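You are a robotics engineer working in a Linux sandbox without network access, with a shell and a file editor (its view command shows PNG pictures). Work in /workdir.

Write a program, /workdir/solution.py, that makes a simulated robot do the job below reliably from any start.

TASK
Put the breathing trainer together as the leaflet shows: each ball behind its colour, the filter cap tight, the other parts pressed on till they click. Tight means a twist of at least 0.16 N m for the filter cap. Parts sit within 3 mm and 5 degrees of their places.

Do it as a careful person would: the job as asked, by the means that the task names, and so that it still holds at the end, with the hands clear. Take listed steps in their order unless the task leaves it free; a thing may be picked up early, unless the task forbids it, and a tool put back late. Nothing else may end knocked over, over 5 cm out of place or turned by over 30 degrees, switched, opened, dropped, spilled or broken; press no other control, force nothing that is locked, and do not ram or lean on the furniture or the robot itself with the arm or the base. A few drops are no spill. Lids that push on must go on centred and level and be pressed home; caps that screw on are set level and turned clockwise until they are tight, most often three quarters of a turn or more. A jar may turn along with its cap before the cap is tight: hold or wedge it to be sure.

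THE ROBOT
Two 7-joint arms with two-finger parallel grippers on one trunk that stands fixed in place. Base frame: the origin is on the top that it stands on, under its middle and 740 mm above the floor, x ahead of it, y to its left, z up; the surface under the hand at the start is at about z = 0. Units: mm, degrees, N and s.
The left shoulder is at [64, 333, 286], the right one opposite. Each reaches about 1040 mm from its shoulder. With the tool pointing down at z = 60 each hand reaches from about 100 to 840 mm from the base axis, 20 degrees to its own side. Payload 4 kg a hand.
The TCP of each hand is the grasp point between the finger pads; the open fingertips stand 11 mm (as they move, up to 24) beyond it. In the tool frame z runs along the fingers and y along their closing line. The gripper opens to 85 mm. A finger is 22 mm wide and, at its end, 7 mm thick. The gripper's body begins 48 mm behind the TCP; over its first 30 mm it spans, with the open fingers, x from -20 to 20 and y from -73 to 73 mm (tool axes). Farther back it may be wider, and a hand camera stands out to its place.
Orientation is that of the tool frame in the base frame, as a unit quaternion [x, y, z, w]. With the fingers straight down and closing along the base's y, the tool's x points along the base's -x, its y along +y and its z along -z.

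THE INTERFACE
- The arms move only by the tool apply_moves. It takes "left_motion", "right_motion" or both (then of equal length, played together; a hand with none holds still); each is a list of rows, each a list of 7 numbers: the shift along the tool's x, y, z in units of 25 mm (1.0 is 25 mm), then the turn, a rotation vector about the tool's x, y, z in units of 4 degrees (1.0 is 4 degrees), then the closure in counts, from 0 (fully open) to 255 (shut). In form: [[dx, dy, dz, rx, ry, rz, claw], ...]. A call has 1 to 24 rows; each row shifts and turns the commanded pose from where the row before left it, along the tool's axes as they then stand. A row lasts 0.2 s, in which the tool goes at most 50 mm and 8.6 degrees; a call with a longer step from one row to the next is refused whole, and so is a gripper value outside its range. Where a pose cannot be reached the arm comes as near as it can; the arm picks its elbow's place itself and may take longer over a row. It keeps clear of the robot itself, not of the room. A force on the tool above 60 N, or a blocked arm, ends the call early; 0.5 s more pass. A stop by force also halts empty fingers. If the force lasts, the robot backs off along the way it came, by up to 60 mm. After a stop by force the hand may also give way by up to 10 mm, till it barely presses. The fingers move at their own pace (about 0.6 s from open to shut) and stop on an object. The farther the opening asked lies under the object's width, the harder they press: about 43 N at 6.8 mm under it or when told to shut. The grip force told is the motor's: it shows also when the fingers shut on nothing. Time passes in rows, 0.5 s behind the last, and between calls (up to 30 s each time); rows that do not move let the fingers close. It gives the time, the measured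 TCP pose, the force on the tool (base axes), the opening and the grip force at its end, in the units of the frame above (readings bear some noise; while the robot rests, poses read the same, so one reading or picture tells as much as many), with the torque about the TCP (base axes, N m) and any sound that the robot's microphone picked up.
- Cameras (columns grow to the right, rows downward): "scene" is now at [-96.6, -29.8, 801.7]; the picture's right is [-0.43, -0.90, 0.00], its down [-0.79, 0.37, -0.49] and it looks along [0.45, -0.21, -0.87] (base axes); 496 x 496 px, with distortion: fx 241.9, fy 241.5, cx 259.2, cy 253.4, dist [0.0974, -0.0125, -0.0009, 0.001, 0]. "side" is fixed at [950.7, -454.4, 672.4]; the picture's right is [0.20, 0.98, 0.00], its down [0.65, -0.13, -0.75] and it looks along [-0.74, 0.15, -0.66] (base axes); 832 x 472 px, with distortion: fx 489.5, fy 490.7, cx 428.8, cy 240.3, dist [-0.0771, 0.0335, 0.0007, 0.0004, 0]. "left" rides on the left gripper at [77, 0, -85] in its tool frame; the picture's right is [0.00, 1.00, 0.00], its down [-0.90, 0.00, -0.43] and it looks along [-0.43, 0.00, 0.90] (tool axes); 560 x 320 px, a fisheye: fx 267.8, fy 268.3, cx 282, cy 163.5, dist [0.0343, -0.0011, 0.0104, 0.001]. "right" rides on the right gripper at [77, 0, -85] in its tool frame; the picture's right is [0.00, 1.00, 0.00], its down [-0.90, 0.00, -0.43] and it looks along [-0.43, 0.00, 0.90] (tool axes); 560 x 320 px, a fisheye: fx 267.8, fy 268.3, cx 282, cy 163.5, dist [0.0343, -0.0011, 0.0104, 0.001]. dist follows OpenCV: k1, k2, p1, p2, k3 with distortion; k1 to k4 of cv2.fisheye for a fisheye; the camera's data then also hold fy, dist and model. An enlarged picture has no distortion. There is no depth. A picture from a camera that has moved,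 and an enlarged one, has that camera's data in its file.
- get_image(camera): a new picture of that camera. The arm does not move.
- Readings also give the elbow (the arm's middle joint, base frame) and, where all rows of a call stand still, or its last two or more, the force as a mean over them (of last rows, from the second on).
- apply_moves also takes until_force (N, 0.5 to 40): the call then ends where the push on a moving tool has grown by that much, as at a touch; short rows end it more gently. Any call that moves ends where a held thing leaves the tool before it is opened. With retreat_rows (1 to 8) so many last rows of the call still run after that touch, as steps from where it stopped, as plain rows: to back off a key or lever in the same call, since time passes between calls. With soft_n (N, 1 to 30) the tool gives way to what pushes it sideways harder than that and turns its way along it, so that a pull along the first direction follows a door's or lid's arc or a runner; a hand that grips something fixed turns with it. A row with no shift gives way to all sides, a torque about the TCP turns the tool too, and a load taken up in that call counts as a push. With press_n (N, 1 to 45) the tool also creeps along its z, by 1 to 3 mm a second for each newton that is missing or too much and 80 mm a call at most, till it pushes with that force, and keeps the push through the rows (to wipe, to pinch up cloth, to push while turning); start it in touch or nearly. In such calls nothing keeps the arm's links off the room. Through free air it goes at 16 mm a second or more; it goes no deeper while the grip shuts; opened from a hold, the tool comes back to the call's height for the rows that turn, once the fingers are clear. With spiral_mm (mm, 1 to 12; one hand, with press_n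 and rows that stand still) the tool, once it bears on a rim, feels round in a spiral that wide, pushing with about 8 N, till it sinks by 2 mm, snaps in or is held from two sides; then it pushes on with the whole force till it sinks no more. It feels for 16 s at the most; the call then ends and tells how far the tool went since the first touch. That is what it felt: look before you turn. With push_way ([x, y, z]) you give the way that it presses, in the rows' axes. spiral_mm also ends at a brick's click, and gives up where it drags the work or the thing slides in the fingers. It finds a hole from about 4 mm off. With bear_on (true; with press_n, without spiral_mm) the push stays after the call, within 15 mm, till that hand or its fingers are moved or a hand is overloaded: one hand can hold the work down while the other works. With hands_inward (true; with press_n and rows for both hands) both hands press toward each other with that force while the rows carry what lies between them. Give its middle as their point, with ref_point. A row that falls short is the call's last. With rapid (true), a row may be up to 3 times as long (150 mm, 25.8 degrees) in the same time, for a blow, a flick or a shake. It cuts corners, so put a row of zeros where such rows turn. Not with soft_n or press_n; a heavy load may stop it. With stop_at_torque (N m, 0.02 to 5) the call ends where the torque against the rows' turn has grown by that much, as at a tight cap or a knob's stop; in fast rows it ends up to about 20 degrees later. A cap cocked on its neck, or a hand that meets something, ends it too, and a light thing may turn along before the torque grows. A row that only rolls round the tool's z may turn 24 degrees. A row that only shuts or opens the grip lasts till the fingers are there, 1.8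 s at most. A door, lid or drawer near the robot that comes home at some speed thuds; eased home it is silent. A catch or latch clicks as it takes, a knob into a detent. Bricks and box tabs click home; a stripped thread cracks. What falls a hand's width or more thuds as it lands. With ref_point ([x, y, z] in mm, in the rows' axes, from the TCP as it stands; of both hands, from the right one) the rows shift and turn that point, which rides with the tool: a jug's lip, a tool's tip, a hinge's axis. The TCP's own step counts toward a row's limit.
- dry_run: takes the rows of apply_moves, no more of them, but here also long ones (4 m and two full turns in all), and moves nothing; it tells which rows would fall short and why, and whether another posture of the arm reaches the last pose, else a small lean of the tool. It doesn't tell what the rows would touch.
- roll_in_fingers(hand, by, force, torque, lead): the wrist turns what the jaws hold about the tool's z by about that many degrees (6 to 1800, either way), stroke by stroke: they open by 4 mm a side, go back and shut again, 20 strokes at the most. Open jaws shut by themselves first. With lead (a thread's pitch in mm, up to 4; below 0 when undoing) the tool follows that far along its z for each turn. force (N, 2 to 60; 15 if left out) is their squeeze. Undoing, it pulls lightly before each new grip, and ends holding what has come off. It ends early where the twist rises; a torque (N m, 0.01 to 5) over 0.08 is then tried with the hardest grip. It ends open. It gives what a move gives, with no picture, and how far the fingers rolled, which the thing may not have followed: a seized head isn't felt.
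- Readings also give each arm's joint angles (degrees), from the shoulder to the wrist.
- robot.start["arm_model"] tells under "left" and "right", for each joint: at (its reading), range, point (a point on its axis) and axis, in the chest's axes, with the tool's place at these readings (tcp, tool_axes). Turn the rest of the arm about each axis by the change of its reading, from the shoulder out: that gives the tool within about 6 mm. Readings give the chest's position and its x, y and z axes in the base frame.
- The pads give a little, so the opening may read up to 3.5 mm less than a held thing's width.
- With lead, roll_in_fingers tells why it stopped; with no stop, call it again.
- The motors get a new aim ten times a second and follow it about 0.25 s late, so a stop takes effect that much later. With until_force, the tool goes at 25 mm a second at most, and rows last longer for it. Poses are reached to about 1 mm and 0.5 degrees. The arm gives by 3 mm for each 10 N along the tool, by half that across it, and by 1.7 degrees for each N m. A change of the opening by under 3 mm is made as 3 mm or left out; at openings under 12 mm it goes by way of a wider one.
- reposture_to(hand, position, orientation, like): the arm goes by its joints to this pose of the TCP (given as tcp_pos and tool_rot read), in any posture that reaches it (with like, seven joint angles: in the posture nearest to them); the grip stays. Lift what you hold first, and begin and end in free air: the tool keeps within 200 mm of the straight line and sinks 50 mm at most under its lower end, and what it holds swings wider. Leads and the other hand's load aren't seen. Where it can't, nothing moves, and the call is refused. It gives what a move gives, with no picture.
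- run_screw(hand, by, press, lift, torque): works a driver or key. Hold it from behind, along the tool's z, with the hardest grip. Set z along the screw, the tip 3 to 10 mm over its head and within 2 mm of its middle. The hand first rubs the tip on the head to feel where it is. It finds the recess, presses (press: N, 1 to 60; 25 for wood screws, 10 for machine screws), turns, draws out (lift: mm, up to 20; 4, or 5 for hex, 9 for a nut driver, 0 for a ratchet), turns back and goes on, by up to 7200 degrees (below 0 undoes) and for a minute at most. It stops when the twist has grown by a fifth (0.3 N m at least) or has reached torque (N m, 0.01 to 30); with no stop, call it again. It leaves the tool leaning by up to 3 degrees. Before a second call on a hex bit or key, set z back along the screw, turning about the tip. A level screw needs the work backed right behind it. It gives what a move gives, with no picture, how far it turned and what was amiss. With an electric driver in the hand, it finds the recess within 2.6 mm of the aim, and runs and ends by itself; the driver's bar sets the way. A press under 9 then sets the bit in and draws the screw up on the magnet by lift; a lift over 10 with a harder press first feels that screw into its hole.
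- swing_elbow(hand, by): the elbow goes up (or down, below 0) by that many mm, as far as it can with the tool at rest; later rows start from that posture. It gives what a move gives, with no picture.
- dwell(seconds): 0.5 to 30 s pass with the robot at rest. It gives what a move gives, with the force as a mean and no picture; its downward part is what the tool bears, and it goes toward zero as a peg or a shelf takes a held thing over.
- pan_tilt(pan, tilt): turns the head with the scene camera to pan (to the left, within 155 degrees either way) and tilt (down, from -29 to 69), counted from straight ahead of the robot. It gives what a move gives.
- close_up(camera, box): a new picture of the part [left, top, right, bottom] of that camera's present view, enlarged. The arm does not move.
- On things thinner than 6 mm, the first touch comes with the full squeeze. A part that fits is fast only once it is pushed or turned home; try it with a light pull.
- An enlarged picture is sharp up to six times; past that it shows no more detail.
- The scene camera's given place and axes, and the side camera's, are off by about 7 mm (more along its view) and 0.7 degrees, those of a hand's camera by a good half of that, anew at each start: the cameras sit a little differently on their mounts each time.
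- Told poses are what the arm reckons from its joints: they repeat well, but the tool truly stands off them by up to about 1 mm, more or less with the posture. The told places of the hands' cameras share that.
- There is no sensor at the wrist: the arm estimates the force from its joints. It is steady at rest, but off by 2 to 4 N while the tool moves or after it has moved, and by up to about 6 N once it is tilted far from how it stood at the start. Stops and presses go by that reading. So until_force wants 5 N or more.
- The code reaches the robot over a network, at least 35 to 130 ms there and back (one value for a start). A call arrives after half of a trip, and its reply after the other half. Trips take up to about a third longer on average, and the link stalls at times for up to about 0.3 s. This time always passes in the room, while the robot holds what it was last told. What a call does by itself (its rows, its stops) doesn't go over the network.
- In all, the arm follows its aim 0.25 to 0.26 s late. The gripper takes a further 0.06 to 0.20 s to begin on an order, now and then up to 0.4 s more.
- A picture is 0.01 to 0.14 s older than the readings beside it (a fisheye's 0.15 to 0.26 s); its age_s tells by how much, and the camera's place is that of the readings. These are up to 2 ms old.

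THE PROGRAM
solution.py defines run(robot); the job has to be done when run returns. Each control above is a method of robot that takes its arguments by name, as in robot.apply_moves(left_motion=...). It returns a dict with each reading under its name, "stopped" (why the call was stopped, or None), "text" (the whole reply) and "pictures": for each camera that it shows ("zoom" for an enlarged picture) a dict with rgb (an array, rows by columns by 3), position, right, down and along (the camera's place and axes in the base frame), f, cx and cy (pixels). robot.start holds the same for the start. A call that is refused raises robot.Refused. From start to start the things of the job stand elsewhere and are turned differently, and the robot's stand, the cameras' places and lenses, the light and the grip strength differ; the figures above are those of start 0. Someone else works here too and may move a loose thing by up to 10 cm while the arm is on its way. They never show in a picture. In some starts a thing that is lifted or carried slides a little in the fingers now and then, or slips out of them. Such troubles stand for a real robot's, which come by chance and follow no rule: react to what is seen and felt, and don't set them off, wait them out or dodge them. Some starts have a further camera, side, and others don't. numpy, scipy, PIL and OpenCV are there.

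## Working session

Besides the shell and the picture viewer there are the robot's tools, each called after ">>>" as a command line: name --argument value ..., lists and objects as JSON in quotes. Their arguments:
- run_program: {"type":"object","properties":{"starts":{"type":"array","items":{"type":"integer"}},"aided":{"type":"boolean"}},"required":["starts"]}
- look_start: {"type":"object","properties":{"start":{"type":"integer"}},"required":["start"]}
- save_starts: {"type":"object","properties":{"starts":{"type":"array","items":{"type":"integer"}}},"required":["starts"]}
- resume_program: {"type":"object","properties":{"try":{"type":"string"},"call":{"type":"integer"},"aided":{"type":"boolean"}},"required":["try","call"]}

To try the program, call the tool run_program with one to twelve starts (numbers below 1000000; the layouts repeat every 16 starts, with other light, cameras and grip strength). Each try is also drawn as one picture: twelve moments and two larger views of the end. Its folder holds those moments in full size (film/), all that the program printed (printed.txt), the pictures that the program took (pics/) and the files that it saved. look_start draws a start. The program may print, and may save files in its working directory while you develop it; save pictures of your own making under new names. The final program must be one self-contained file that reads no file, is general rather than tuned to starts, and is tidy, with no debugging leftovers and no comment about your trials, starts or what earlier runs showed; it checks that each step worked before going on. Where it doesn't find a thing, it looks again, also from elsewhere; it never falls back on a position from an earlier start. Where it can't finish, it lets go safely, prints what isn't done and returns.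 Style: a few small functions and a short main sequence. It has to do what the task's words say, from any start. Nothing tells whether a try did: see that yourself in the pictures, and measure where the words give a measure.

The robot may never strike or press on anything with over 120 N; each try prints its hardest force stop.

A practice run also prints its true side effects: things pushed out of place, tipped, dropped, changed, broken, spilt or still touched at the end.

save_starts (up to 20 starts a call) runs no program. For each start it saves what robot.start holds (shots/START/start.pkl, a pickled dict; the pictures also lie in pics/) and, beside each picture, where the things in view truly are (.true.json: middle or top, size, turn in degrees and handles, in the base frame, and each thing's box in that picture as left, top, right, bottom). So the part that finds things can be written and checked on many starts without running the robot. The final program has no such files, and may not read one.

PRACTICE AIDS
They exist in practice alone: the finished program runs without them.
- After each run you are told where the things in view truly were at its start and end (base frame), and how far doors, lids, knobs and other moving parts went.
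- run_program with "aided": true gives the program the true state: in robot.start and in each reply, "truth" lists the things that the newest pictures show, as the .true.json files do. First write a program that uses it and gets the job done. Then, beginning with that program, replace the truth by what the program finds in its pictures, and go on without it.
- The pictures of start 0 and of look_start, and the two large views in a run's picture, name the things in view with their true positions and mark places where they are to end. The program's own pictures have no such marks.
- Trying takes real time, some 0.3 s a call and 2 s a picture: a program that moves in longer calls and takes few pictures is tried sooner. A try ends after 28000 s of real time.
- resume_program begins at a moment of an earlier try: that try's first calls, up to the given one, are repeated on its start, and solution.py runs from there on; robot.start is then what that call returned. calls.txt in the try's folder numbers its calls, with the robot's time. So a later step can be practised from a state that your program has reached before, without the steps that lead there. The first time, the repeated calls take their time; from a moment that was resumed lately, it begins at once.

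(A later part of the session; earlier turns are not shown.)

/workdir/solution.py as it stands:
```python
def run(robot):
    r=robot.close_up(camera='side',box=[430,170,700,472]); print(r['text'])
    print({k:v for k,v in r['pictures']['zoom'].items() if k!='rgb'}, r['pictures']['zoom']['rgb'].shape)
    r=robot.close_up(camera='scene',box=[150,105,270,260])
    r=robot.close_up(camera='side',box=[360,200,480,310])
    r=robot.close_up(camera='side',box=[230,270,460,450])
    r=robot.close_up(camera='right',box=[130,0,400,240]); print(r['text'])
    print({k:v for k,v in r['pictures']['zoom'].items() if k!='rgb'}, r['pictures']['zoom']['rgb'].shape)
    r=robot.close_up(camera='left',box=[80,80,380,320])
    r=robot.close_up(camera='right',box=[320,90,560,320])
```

>>> run_program --starts '[0]' --aided true

```text
start 0: the program ran to its end; ended at 1 s after 7 calls; force stops 0; side effects: none; picture: runs/002_start0/film.png
truly, at the start (base frame, mm): trainer base middle [254.0, -342.0, 17.0], turned -25.0 degrees; red ball middle [111.0, -237.0, 22.0], turned 55.0 degrees; yellow ball middle [30.0, -180.0, 22.0], turned 55.0 degrees; green ball middle [70.0, -208.0, 22.0], turned 55.0 degrees; air filter middle [329.0, -470.0, 12.0], turned 31.0 degrees; clear tube middle [317.0, -157.0, 53.0], turned -48.0 degrees; clear tube middle [126.0, -142.0, 53.0], turned -16.0 degrees; clear tube middle [13.0, -101.0, 53.0], turned -80.0 degrees; air pipe middle [472.0, -464.0, 53.0], turned -66.0 degrees; top bridge middle [555.0, -392.0, 11.0], turned -32.0 degrees; filter cap middle [413.0, -536.0, 22.0], turned 61.0 degrees; ribbed connector middle [580.0, -536.0, 25.0], turned -67.0 degrees; mouthpiece middle [381.0, -413.0, 17.0], turned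 -43.0 degrees; dust cap middle [419.0, -652.0, 8.0], turned -79.0 degrees; leaflet middle [561.0, -161.0, 133.0], turned -47.0 degrees; ball rest middle [70.0, -208.0, 6.0], turned -35.0 degrees
truly, at the end (base frame, mm): trainer base middle [254.0, -342.0, 17.0], turned -25.0 degrees; red ball middle [111.0, -237.0, 22.0], turned 55.0 degrees; yellow ball middle [30.0, -180.0, 22.0], turned 55.0 degrees; green ball middle [70.0, -208.0, 22.0], turned 55.0 degrees; air filter middle [329.0, -470.0, 12.0], turned 31.0 degrees; clear tube middle [317.0, -157.0, 53.0], turned -48.0 degrees; clear tube middle [126.0, -142.0, 53.0], turned -16.0 degrees; clear tube middle [13.0, -101.0, 53.0], turned -80.0 degrees; air pipe middle [472.0, -464.0, 53.0], turned -66.0 degrees; top bridge middle [555.0, -392.0, 11.0], turned -32.0 degrees; filter cap middle [413.0, -536.0, 22.0], turned 61.0 degrees; ribbed connector middle [580.0, -536.0, 25.0], turned -67.0 degrees; mouthpiece middle [381.0, -413.0, 17.0], turned -43.0 degrees; dust cap middle [419.0, -652.0, 8.0], turned -79.0 degrees; leaflet middle [561.0, -161.0, 133.0], turned -47.0 degrees; ball rest middle [70.0, -208.0, 6.0], turned -35.0 degrees
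1.53 times; it has an f, cx and cy of its own
{'position': array([ 950.7, -454.4,  672.4]), 'right': array([0.1972, 0.9804, 0.    ]), 'down': array([ 0.6482, -0.1304, -0.7502]), 'along': array([-0.7354,  0.148 , -0.6612]), 'f': 747.0, 'cx': 201.3, 'cy': 109.5, 'age_s': 0.034} (474, 832, 3)
1.67 times; it has an f, cx and cy of its own
{'position': array([ 330.5, -455.3,  390.5]), 'right': array([-5.e-04,  1.e+00, -4.e-04]), 'down': array([9.029e-01, 6.000e-04, 4.298e-01]), 'along': array([ 4.298e-01, -1.000e-04, -9.029e-01]), 'f': 447.6, 'cx': 321.7, 'cy': 379.9, 'age_s': 0.217} (560, 560, 3)
```

View /tmp/m_scene.png

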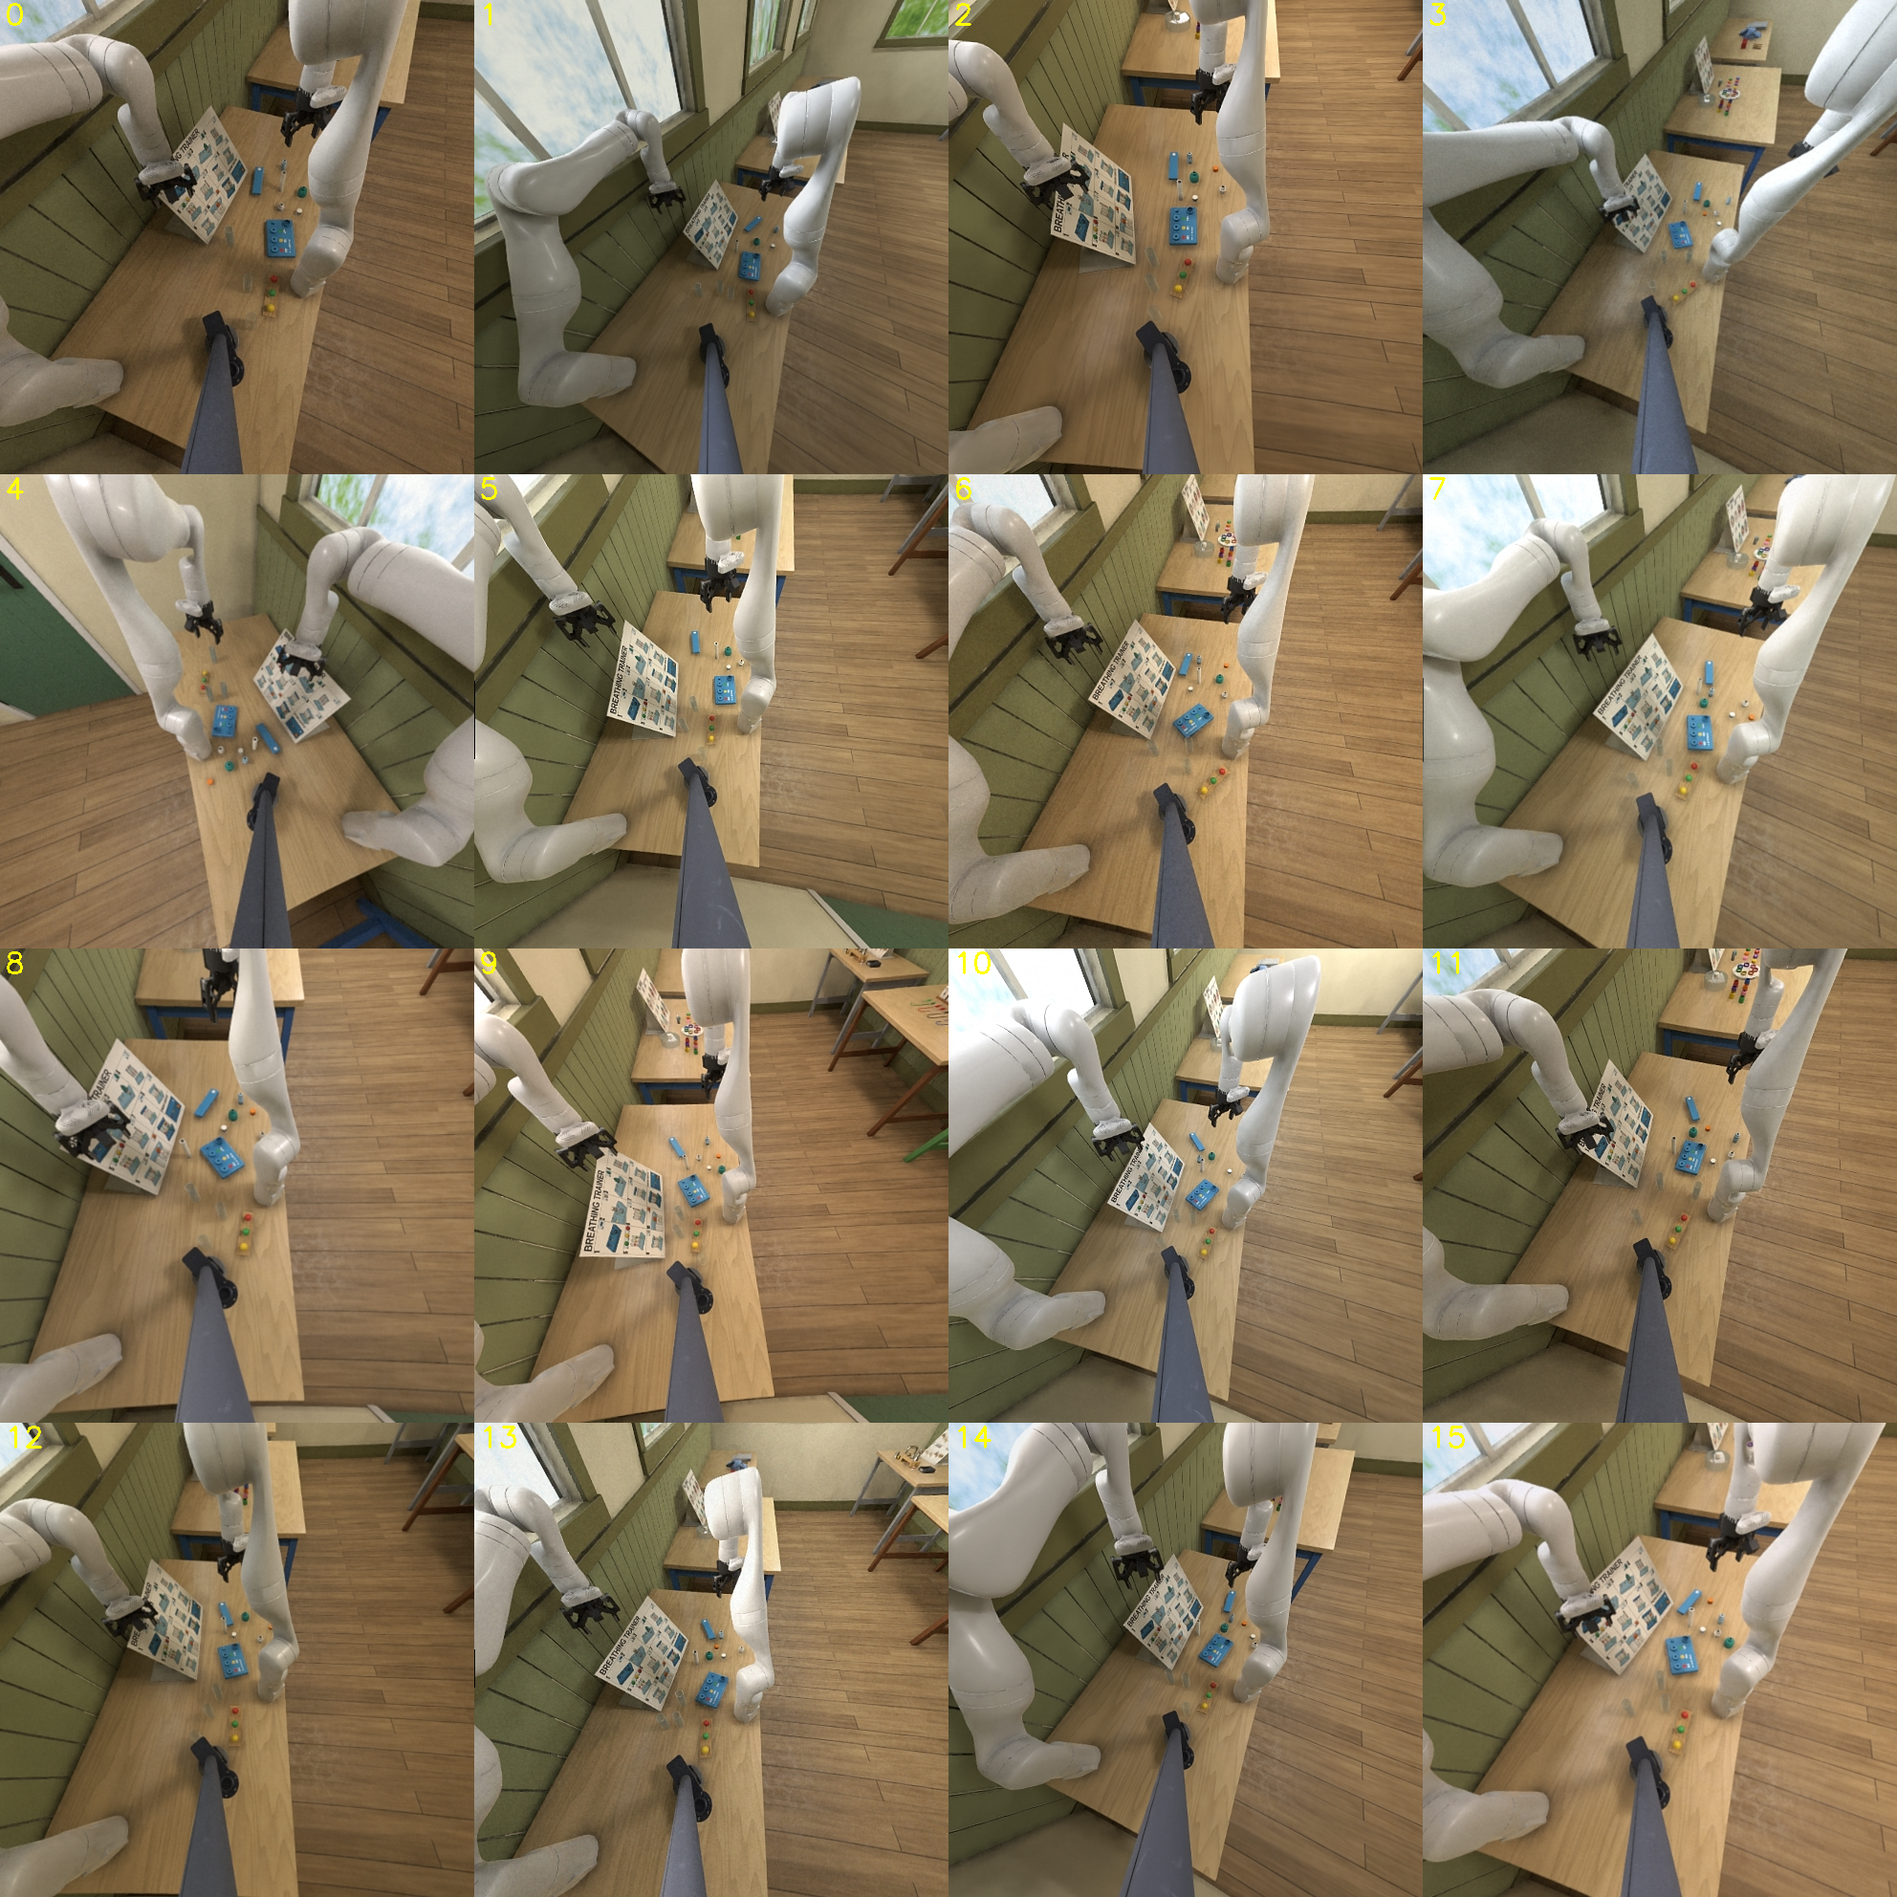

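View /tmp/m_side.png

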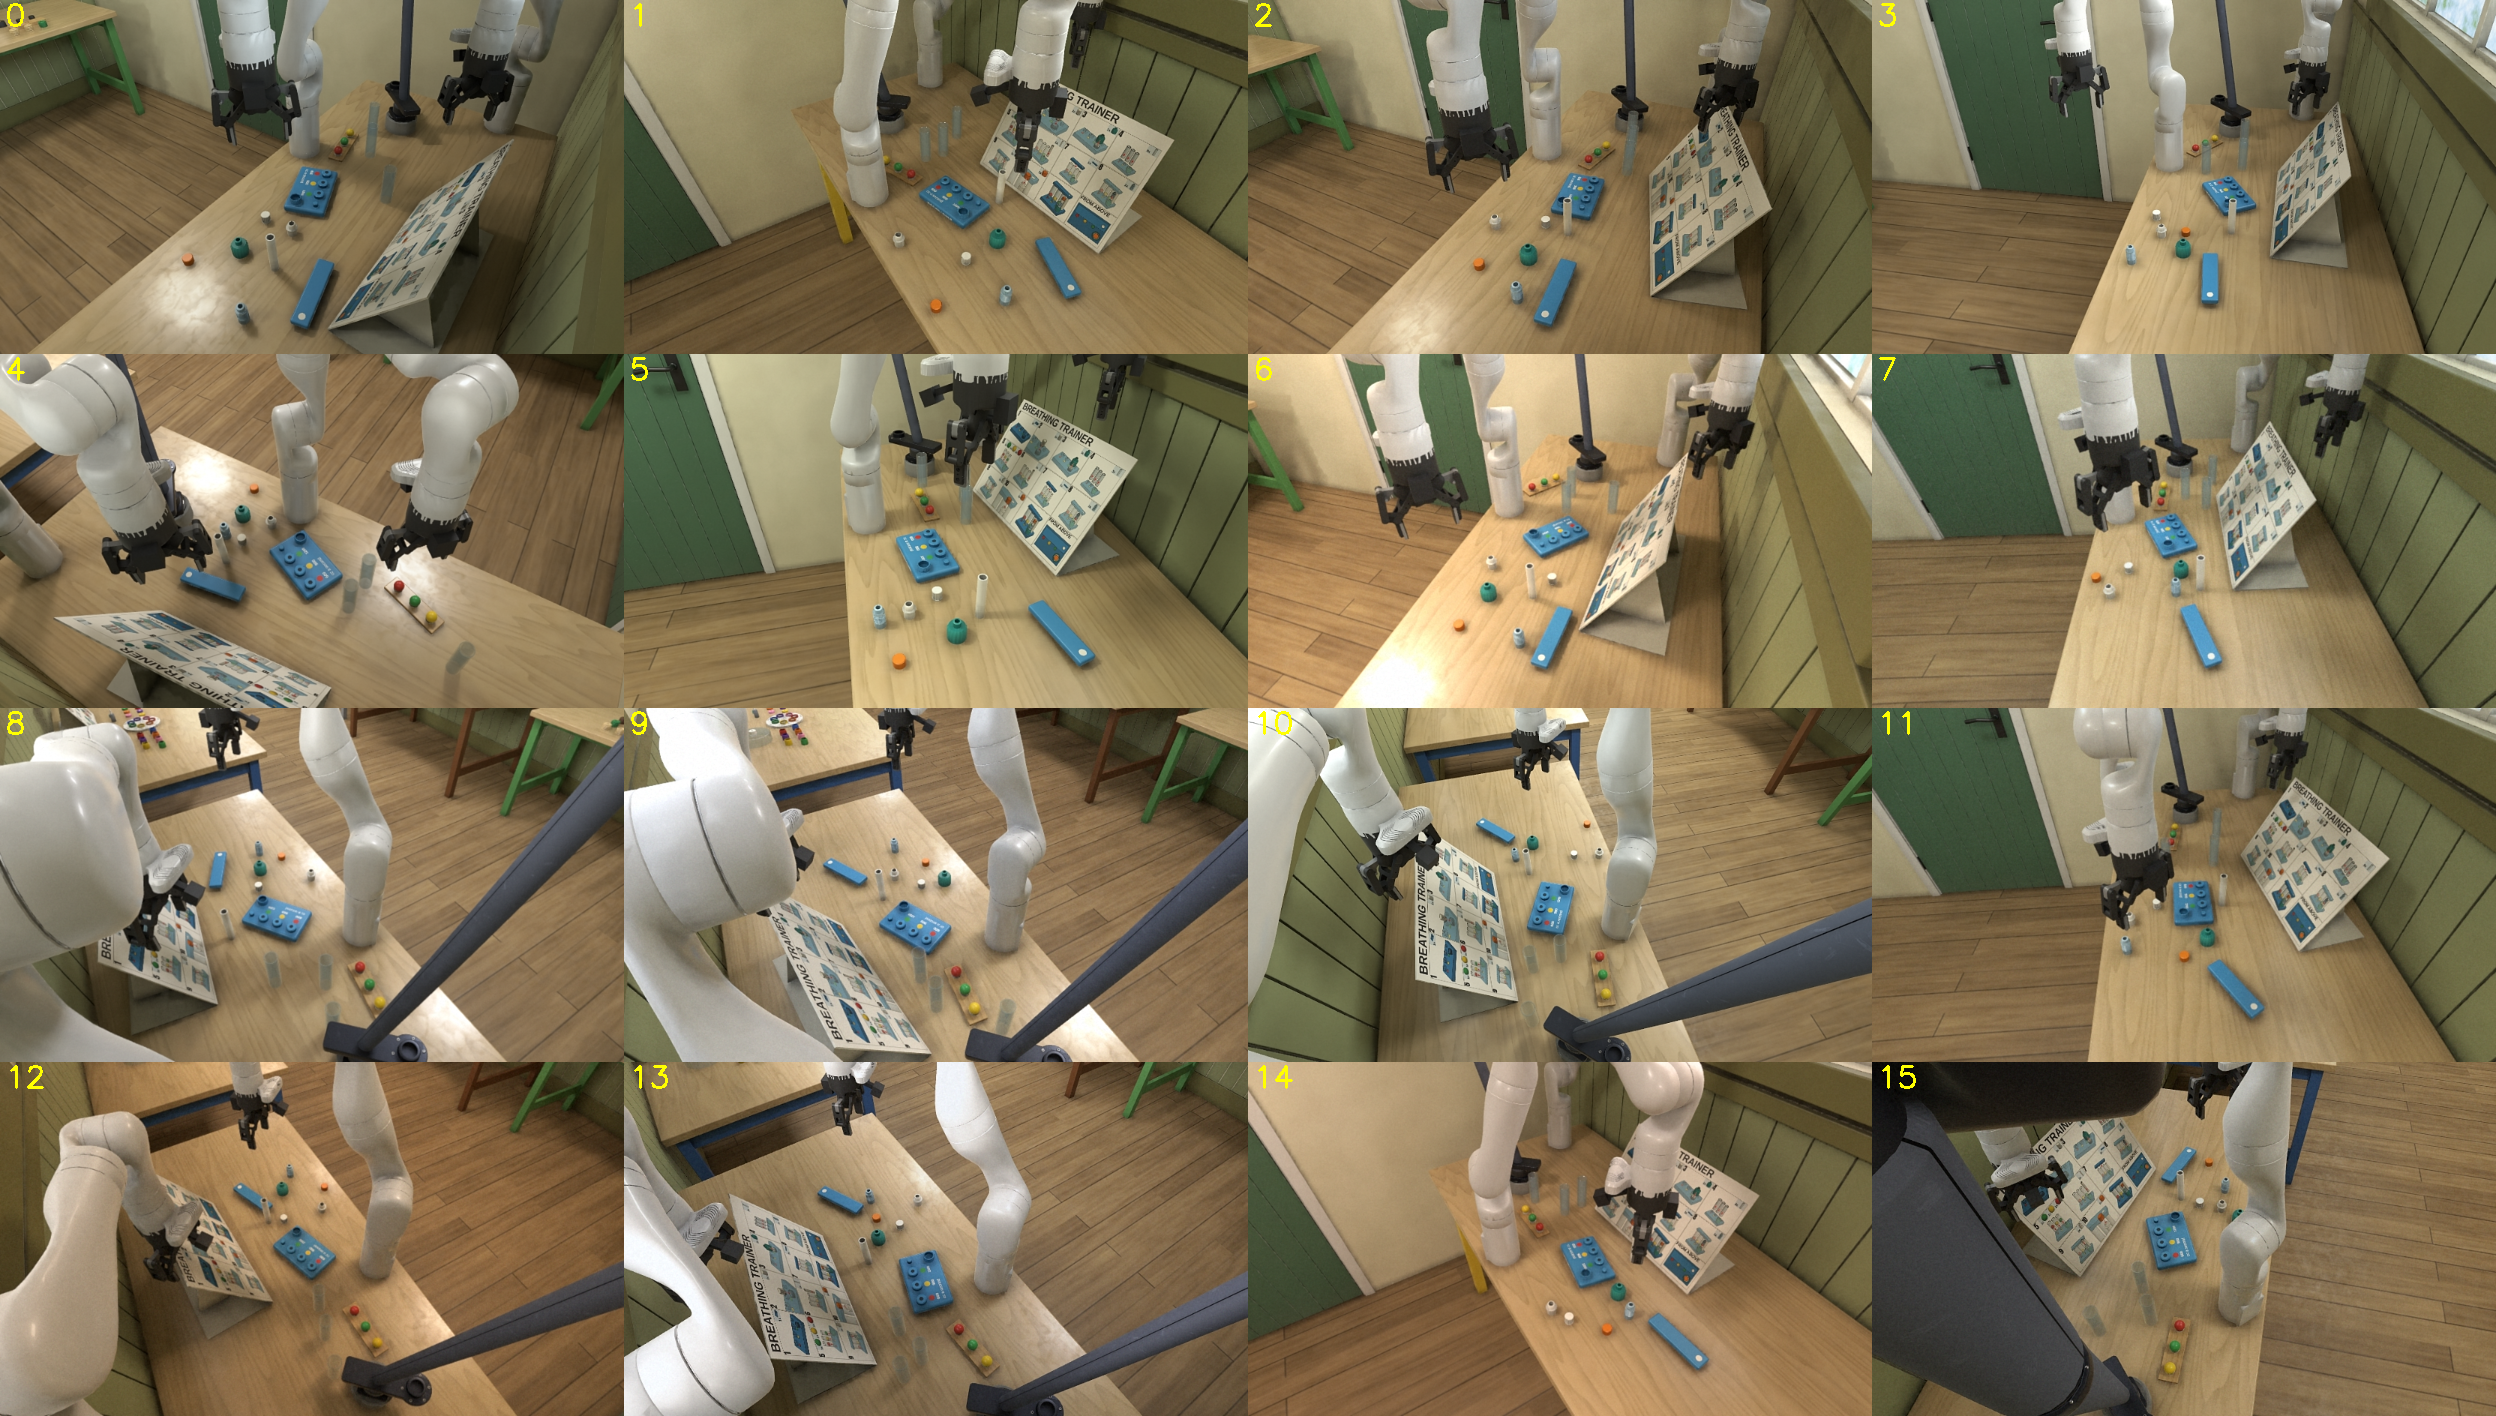

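```bash
cd /workdir; cat > lib0.py <<'E'
import numpy as np, cv2
from scipy.spatial.transform import Rotation as Rot
class Arm:
    def __init__(s,robot,side):
        s.r=robot; s.side=side; s.claw=0; s.upd(robot.start)
    def upd(s,r):
        s.last=r; s.p=np.array(r[s.side+'_tcp_pos']); s.R=Rot.from_quat(r[s.side+'_tool_rot']); return r
    def rows(s,p,R,step=40,turn=8):
        p=np.array(p,float); d=p-s.p; w=(s.R.inv()*R).as_rotvec()
        n=max(1,int(np.ceil(max(np.linalg.norm(d)/step,np.degrees(np.linalg.norm(w))/turn))))
        out=[];Rc=s.R
        for i in range(n):
            out.append(list(Rc.inv().apply(d/n)/25)+list(np.degrees(w/n)/4)+[s.claw]); Rc=Rc*Rot.from_rotvec(w/n)
        return [[float(v) for v in r] for r in out]
    def go(s,p,R=None,step=40,**k):
        if R is None:R=s.R
        rows=s.rows(p,R,step)
        for i in range(0,len(rows),24):
            r=s.upd(s.r.apply_moves(**{s.side+'_motion':rows[i:i+24]},**k))
        return r
def down(yaw): return Rot.from_euler('z',yaw,degrees=True)*Rot.from_quat([0,1,0,0])
E
cat lib0.py > solution.py; cat >> solution.py <<'E'
def run(robot):
    a=Arm(robot,'right')
    r=a.go([400,-400,400]); print(r['text']); print(r.keys(), r['pictures'].keys())
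    # leaflet normal faces yaw -137
    R=down(43)*Rot.from_euler('y',-25,degrees=True)
    print(R.as_matrix())
    r=a.go([400,-310,330],R); print(r['text'])
    r=robot.get_image(camera='right'); print(r['text'])
    robot.close_up(camera='right',box=[120,0,440,320])
E
```

```text
(no output)
```

>>> run_program --starts '[0]' --aided true

```text
start 0: the program ran to its end; ended at 4 s after 4 calls; force stops 0; side effects: none; picture: runs/003_start0/film.png
truly, at the start (base frame, mm): trainer base middle [254.0, -342.0, 17.0], turned -25.0 degrees; red ball middle [111.0, -237.0, 22.0], turned 55.0 degrees; yellow ball middle [30.0, -180.0, 22.0], turned 55.0 degrees; green ball middle [70.0, -208.0, 22.0], turned 55.0 degrees; air filter middle [329.0, -470.0, 12.0], turned 31.0 degrees; clear tube middle [317.0, -157.0, 53.0], turned -48.0 degrees; clear tube middle [126.0, -142.0, 53.0], turned -16.0 degrees; clear tube middle [13.0, -101.0, 53.0], turned -80.0 degrees; air pipe middle [472.0, -464.0, 53.0], turned -66.0 degrees; top bridge middle [555.0, -392.0, 11.0], turned -32.0 degrees; filter cap middle [413.0, -536.0, 22.0], turned 61.0 degrees; ribbed connector middle [580.0, -536.0, 25.0], turned -67.0 degrees; mouthpiece middle [381.0, -413.0, 17.0], turned -43.0 degrees; dust cap middle [419.0, -652.0, 8.0], turned -79.0 degrees; leaflet middle [561.0, -161.0, 133.0], turned -47.0 degrees; ball rest middle [70.0, -208.0, 6.0], turned -35.0 degrees
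truly, at the end (base frame, mm): trainer base middle [254.0, -342.0, 17.0], turned -25.0 degrees; red ball middle [111.0, -237.0, 22.0], turned 55.0 degrees; yellow ball middle [30.0, -180.0, 22.0], turned 55.0 degrees; green ball middle [70.0, -208.0, 22.0], turned 55.0 degrees; air filter middle [329.0, -470.0, 12.0], turned 31.0 degrees; clear tube middle [317.0, -157.0, 53.0], turned -48.0 degrees; clear tube middle [126.0, -142.0, 53.0], turned -16.0 degrees; clear tube middle [13.0, -101.0, 53.0], turned -80.0 degrees; air pipe middle [472.0, -464.0, 53.0], turned -66.0 degrees; top bridge middle [555.0, -392.0, 11.0], turned -32.0 degrees; filter cap middle [413.0, -536.0, 22.0], turned 61.0 degrees; ribbed connector middle [580.0, -536.0, 25.0], turned -67.0 degrees; mouthpiece middle [381.0, -413.0, 17.0], turned -43.0 degrees; dust cap middle [419.0, -652.0, 8.0], turned -79.0 degrees; leaflet middle [561.0, -161.0, 133.0], turned -47.0 degrees; ball rest middle [70.0, -208.0, 6.0], turned -35.0 degrees
t: 1.2
left_tcp_pos: [375.3, -26.6, 272.1]
left_tool_rot: [0.0, 1.0, 0.0, 0.0]
left_ft_force: [0.0, 0.2, -0.2]
left_ft_torque: [-0.01, -0.01, 0.03]
left_width: 85.2
left_grasp_force: 0.0
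left_joint angles: [50.6, 24.3, 3.4, 81.8, -1.5, 73.9, 133.0]
left_elbow: [174.9, 198.9, 669.0]
right_tcp_pos: [400.2, -400.3, 400.2]
right_tool_rot: [0.0, 1.0, -0.001, 0.001]
right_ft_force: [0.7, -0.1, -1.5]
right_ft_torque: [-0.08, -0.06, -0.04]
right_width: 85.2
right_grasp_force: 0.1
right_joint angles: [51.2, 7.2, 73.0, 86.4, -6.8, 91.3, -158.5]
right_elbow: [105.2, -289.9, 703.0]
right joints allow a turn about the tool's z of: [60.0, -340.0]
chest position: [0.2, 0.0, 285.7]
chest axes: [[1.0, 0.0, 0.0], [0.0, 1.0, 0.0], [0.0, 0.0, 1.0]]
head pan, tilt: [-25.2, 60.5]
dict_keys(['stopped', 'text', 't', 'left_tcp_pos', 'left_tool_rot', 'left_ft_force', 'left_ft_torque', 'left_width', 'left_grasp_force', 'left_joint angles', 'left_elbow', 'right_tcp_pos', 'right_tool_rot', 'right_ft_force', 'right_ft_torque', 'right_width', 'right_grasp_force', 'right_joint angles', 'right_elbow', "right joints allow a turn about the tool's z of", 'chest position', 'chest axes', 'head pan, tilt', 'truth', 'pictures']) dict_keys([])
[[-0.66283155 -0.68199836  0.30908343]
 [-0.61810042  0.7313537   0.28822496]
 [-0.42261826  0.         -0.90630779]]
t: 3.3
left_tcp_pos: [375.2, -26.5, 272.4]
left_tool_rot: [0.0, 1.0, -0.001, 0.0]
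left_ft_force: [0.0, 0.2, 0.0]
left_ft_torque: [-0.01, -0.01, 0.03]
left_width: 85.2
left_grasp_force: 0.1
left_joint angles: [50.6, 24.3, 3.4, 81.8, -1.5, 73.9, 133.0]
left_elbow: [174.1, 199.9, 669.0]
right_tcp_pos: [399.4, -309.4, 329.8]
right_tool_rot: [-0.358, 0.909, 0.08, 0.199]
right_ft_force: [1.0, -0.3, -1.2]
right_ft_torque: [-0.22, 0.07, 0.06]
right_width: 85.2
right_grasp_force: 0.1
right_joint angles: [67.5, -22.6, 60.2, 114.9, 5.6, 56.5, -145.1]
right_elbow: [7.8, -478.0, 677.0]
right joints allow a turn about the tool's z of: [50.0, -360.0]
chest position: [0.2, 0.0, 285.7]
chest axes: [[1.0, 0.0, 0.0], [0.0, 1.0, 0.0], [0.0, 0.0, 1.0]]
head pan, tilt: [-25.2, 60.5]
taken
```

```bash
cd /workdir; ls -R runs/003_start0; cat runs/003_start0/calls.txt; cat runs/003_start0/printed.txt | head -5
```

```text
runs/003_start0:
calls.txt
film
film.png
pics
printed.txt
solution.py

runs/003_start0/film:
00_0s.png
01_0s.png
02_0s.png
03_0s.png
04_0s.png
05_0s.png
06_4s.png
07_4s.png
08_4s.png
09_4s.png
10_4s.png
11_4s.png

runs/003_start0/pics:
000_left.json
000_left.png
000_right.json
000_right.png
000_scene.json
000_scene.png
000_side.json
000_side.png
003_right.json
003_right.png
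004_zoom.json
004_zoom.png
1 1.2 s apply_moves
2 3.3 s apply_moves
3 3.4 s get_image
4 3.5 s close_up
t: 1.2
left_tcp_pos: [375.3, -26.6, 272.1]
left_tool_rot: [0.0, 1.0, 0.0, 0.0]
left_ft_force: [0.0, 0.2, -0.2]
left_ft_torque: [-0.01, -0.01, 0.03]
```

View /workdir/runs/003_start0/pics/003_right.png

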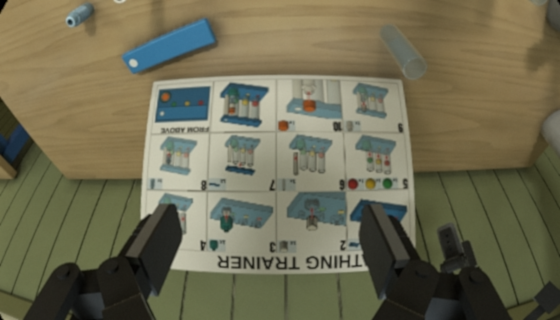

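View /workdir/runs/003_start0/pics/004_zoom.png

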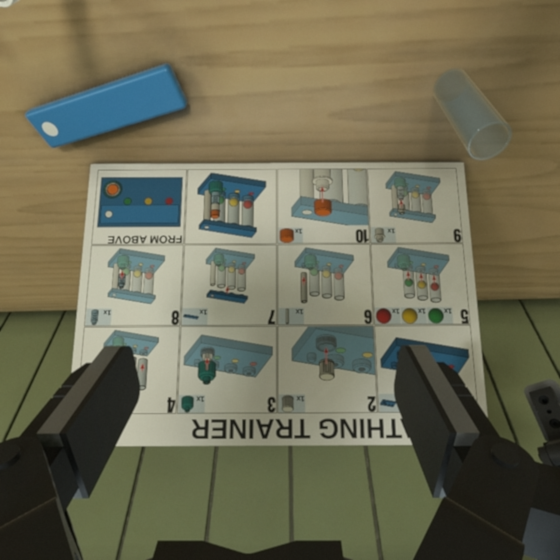

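```bash
cd /workdir; cat lib0.py > solution.py; cat >> solution.py <<'E'
def run(robot):
    a=Arm(robot,'right')
    r=a.go([400,-400,400])
    R=down(43)*Rot.from_euler('y',-42,degrees=True)
    r=a.go([420,-295,350],R)
    r=robot.get_image(camera='right')
    for b in ([140,0,290,110],[270,0,420,110],[140,90,290,200],[270,90,420,200]):
        robot.close_up(camera='right',box=b)
E
```

```text
(no output)
```

>>> run_program --starts '[0]'

```text
start 0: the program ran to its end; ended at 4 s after 7 calls; force stops 0; side effects: none; picture: runs/004_start0/film.png
truly, at the start (base frame, mm): trainer base middle [254.0, -342.0, 17.0], turned -25.0 degrees; red ball middle [111.0, -237.0, 22.0], turned 55.0 degrees; yellow ball middle [30.0, -180.0, 22.0], turned 55.0 degrees; green ball middle [70.0, -208.0, 22.0], turned 55.0 degrees; air filter middle [329.0, -470.0, 12.0], turned 31.0 degrees; clear tube middle [317.0, -157.0, 53.0], turned -48.0 degrees; clear tube middle [126.0, -142.0, 53.0], turned -16.0 degrees; clear tube middle [13.0, -101.0, 53.0], turned -80.0 degrees; air pipe middle [472.0, -464.0, 53.0], turned -66.0 degrees; top bridge middle [555.0, -392.0, 11.0], turned -32.0 degrees; filter cap middle [413.0, -536.0, 22.0], turned 61.0 degrees; ribbed connector middle [580.0, -536.0, 25.0], turned -67.0 degrees; mouthpiece middle [381.0, -413.0, 17.0], turned -43.0 degrees; dust cap middle [419.0, -652.0, 8.0], turned -79.0 degrees; leaflet middle [561.0, -161.0, 133.0], turned -47.0 degrees; ball rest middle [70.0, -208.0, 6.0], turned -35.0 degrees
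truly, at the end (base frame, mm): trainer base middle [254.0, -342.0, 17.0], turned -25.0 degrees; red ball middle [111.0, -237.0, 22.0], turned 55.0 degrees; yellow ball middle [30.0, -180.0, 22.0], turned 55.0 degrees; green ball middle [70.0, -208.0, 22.0], turned 55.0 degrees; air filter middle [329.0, -470.0, 12.0], turned 31.0 degrees; clear tube middle [317.0, -157.0, 53.0], turned -48.0 degrees; clear tube middle [126.0, -142.0, 53.0], turned -16.0 degrees; clear tube middle [13.0, -101.0, 53.0], turned -80.0 degrees; air pipe middle [472.0, -464.0, 53.0], turned -66.0 degrees; top bridge middle [555.0, -392.0, 11.0], turned -32.0 degrees; filter cap middle [413.0, -536.0, 22.0], turned 61.0 degrees; ribbed connector middle [580.0, -536.0, 25.0], turned -67.0 degrees; mouthpiece middle [381.0, -413.0, 17.0], turned -43.0 degrees; dust cap middle [419.0, -652.0, 8.0], turned -79.0 degrees; leaflet middle [561.0, -161.0, 133.0], turned -47.0 degrees; ball rest middle [70.0, -208.0, 6.0], turned -35.0 degrees
```

```bash
cd /workdir; python3 -c "
import cv2,glob,numpy as np
f=sorted(glob.glob('runs/004*/pics/*zoom.png'));I=[cv2.imread(x) for x in f];print([i.shape for i in I])
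m=np.vstack([np.hstack(I[:2]),np.hstack(I[2:])])[::-1,::-1]
cv2.imwrite('/tmp/l.png',cv2.resize(m,None,fx=1.4,fy=1.4,interpolation=cv2.INTER_CUBIC))"
```

```text
[(560, 560, 3), (560, 560, 3), (560, 560, 3), (560, 560, 3)]
```

View /tmp/l.png

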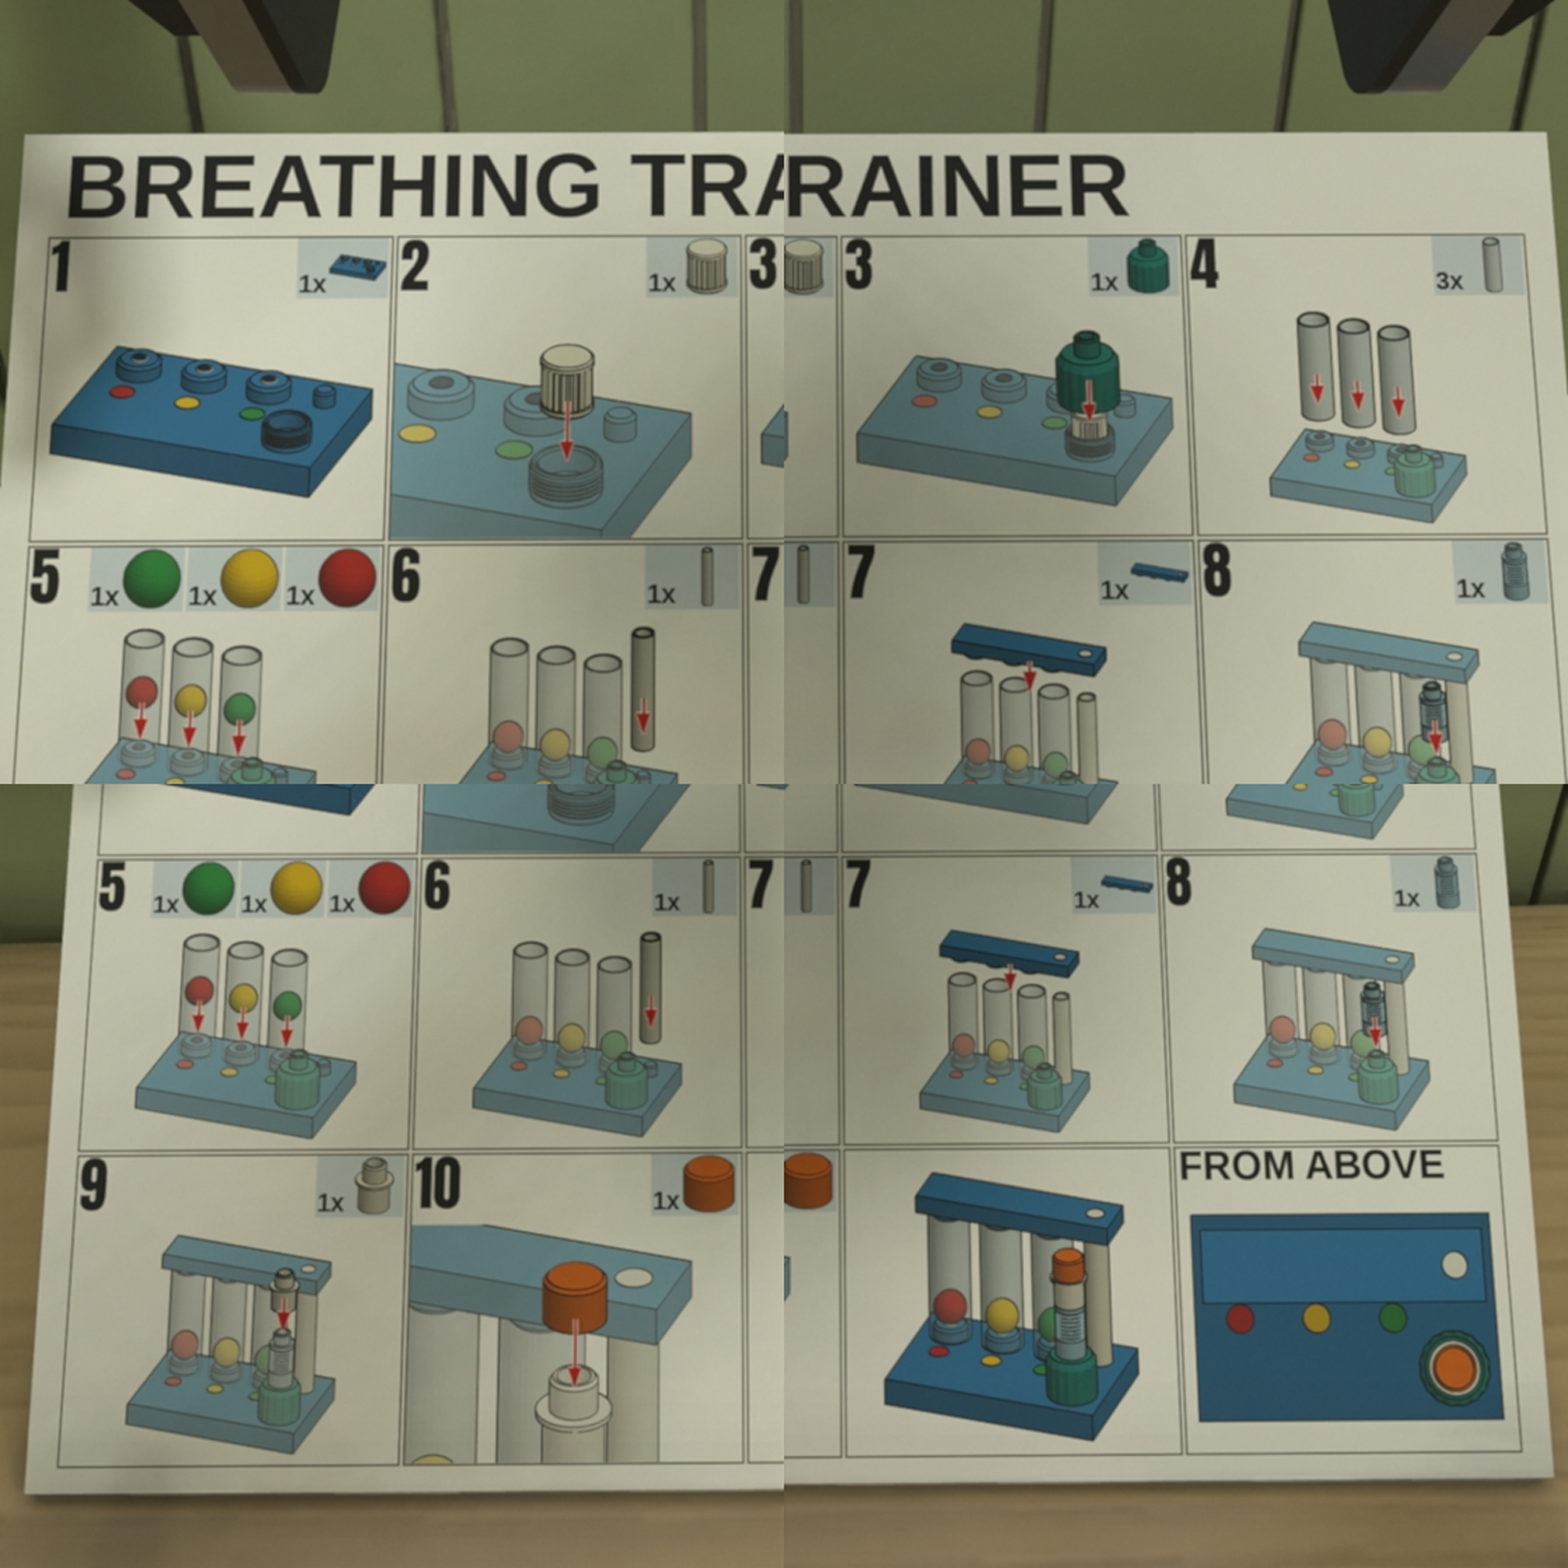

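```bash
cd /workdir; cat >> lib0.py <<'E'
import pickle
def fish(cam,P):
    d=np.array(P,float)-cam['position']; v=np.array([d@cam['right'],d@cam['down'],d@cam['along']])
    r=np.hypot(v[0],v[1]); th=np.arctan2(r,v[2]); k=cam['dist']
    td=th*(1+k[0]*th**2+k[1]*th**4+k[2]*th**6+k[3]*th**8)
    return np.array([cam['cx']+cam['f']*td*v[0]/r,cam['cy']+cam['fy']*td*v[1]/r]),np.linalg.norm(d)
def shot(robot,a,P,size):
    c=dict(robot.start['pictures'][a.side]); M=a.R.as_matrix()
    c['position']=a.p+M@[77,0,-85]; c['right']=M@[0,1,0]; c['down']=M@[-.903,0,-.43]; c['along']=M@[-.43,0,.903]
    uv,d=fish(c,P); h=size/2/d*c['f']
    return robot.close_up(camera=a.side,box=[int(max(0,uv[0]-h)),int(max(0,uv[1]-h)),int(min(560,uv[0]+h)),int(min(320,uv[1]+h))])['pictures']['zoom']
def aim(P,yaw,tilt,dist,off=-10):
    R=down(yaw)*Rot.from_euler('y',-tilt,degrees=True)
    an=np.radians(25.5+off); ray=R.apply([-np.sin(an),0,np.cos(an)])
    return np.array(P)-ray*dist-R.apply([77,0,-85]),R
E
cat lib0.py > solution.py; cat >> solution.py <<'E'
def run(robot):
    a=Arm(robot,'right'); T={t['name']:np.array(t['centre']) for t in robot.start['truth']}
    out=[]
    def see(n,yaw,tilt,dist,size,also=()):
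        p,R=aim(T[n],yaw,tilt,dist); r=a.go(p,R); print(n,np.round(a.p-p,1),np.degrees((a.R.inv()*R).magnitude()).round(1),r['stopped'],r['right_joint angles'])
        robot.dwell(seconds=.5)
        out.append((n,shot(robot,a,T[n],size)))
        for m,s in also: out.append((m,shot(robot,a,T[m],s)))
    see('trainer base',0,-15,290,200)
    see('trainer base',180-25,25,290,200) if 0 else None
    see('trainer base',-25,-50,290,200)
    a.go([400,-450,300],down(-60))
    see('filter cap',-90,20,270,70,[('dust cap',50),('air filter',50),('mouthpiece',60),('ribbed connector',70),('air pipe',130)])
    a.go([450,-450,300],down(0))
    see('top bridge',58-58,25,290,180,[('ribbed connector',70)])
    a.go([350,-300,300],down(0))
    for n,s in (('trainer base',200),): pass
    pickle.dump(out,open('geo.pkl','wb'))
E
```

```text
(no output)
```

>>> run_program --starts '[0]' --aided true

```text
start 0: the program ran to its end; ended at 20 s after 21 calls; force stops 0; side effects: none; picture: runs/005_start0/film.png
truly, at the start (base frame, mm): trainer base middle [254.0, -342.0, 17.0], turned -25.0 degrees; red ball middle [111.0, -237.0, 22.0], turned 55.0 degrees; yellow ball middle [30.0, -180.0, 22.0], turned 55.0 degrees; green ball middle [70.0, -208.0, 22.0], turned 55.0 degrees; air filter middle [329.0, -470.0, 12.0], turned 31.0 degrees; clear tube middle [317.0, -157.0, 53.0], turned -48.0 degrees; clear tube middle [126.0, -142.0, 53.0], turned -16.0 degrees; clear tube middle [13.0, -101.0, 53.0], turned -80.0 degrees; air pipe middle [472.0, -464.0, 53.0], turned -66.0 degrees; top bridge middle [555.0, -392.0, 11.0], turned -32.0 degrees; filter cap middle [413.0, -536.0, 22.0], turned 61.0 degrees; ribbed connector middle [580.0, -536.0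, 25.0], turned -67.0 degrees; mouthpiece middle [381.0, -413.0, 17.0], turned -43.0 degrees; dust cap middle [419.0, -652.0, 8.0], turned -79.0 degrees; leaflet middle [561.0, -161.0, 133.0], turned -47.0 degrees; ball rest middle [70.0, -208.0, 6.0], turned -35.0 degrees
truly, at the end (base frame, mm): trainer base middle [254.0, -342.0, 17.0], turned -25.0 degrees; red ball middle [111.0, -237.0, 22.0], turned 55.0 degrees; yellow ball middle [30.0, -180.0, 22.0], turned 55.0 degrees; green ball middle [70.0, -208.0, 22.0], turned 55.0 degrees; air filter middle [329.0, -470.0, 12.0], turned 31.0 degrees; clear tube middle [317.0, -157.0, 53.0], turned -48.0 degrees; clear tube middle [126.0, -142.0, 53.0], turned -16.0 degrees; clear tube middle [13.0, -101.0, 53.0], turned -80.0 degrees; air pipe middle [472.0, -464.0, 53.0], turned -66.0 degrees; top bridge middle [555.0, -392.0, 11.0], turned -32.0 degrees; filter cap middle [413.0, -536.0, 22.0], turned 61.0 degrees; ribbed connector middle [580.0, -536.0, 25.0], turned -67.0 degrees; mouthpiece middle [381.0, -413.0, 17.0], turned -43.0 degrees; dust cap middle [419.0, -652.0, 8.0], turned -79.0 degrees; leaflet middle [561.0, -161.0, 133.0], turned -47.0 degrees; ball rest middle [70.0, -208.0, 6.0], turned -35.0 degrees
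trainer base [-0.5 -0.2 -0.3] 0.3 None [52.4, 18.8, 69.3, 119.3, -13.5, 69.3, -155.6]
trainer base [ 0.7  0.6 -0.7] 0.6 None [8.0, 61.6, 52.7, 79.4, -29.2, 109.6, -153.6]
filter cap [-0.7  0.   0. ] 0.1 None [28.8, 91.6, 138.1, 116.3, -67.8, 113.0, -174.8]
top bridge [-1.5  0.4 -0.3] 0.2 None [49.3, 47.5, 102.9, 129.2, -75.2, 69.4, -93.0]
```

```bash
cd /workdir; cat > mont.py <<'E'
import cv2,glob,sys,numpy as np
# mont.py out cols size files...
cols=int(sys.argv[1]);S=int(sys.argv[2]);fs=sys.argv[3:]
I=[]
for f in fs:
    m=cv2.imread(f);k=S/max(m.shape[:2]);m=cv2.resize(m,None,fx=k,fy=k,interpolation=cv2.INTER_AREA if k<1 else cv2.INTER_CUBIC)
    cv2.putText(m,f.split('/')[-1][:-4][:22],(3,14),0,.5,(0,255,255),1);I.append(m)
H=max(m.shape[0] for m in I);W=max(m.shape[1] for m in I)
o=np.zeros((H*((len(I)+cols-1)//cols),W*cols,3),np.uint8)
for i,m in enumerate(I):o[i//cols*H:i//cols*H+m.shape[0],i%cols*W:i%cols*W+m.shape[1]]=m
cv2.imwrite('/tmp/m.png',o)
E
python3 mont.py 4 480 runs/005*/pics/*zoom.png; ls runs/005*
```

```text
calls.txt
film
film.png
geo.pkl
pics
printed.txt
solution.py
```

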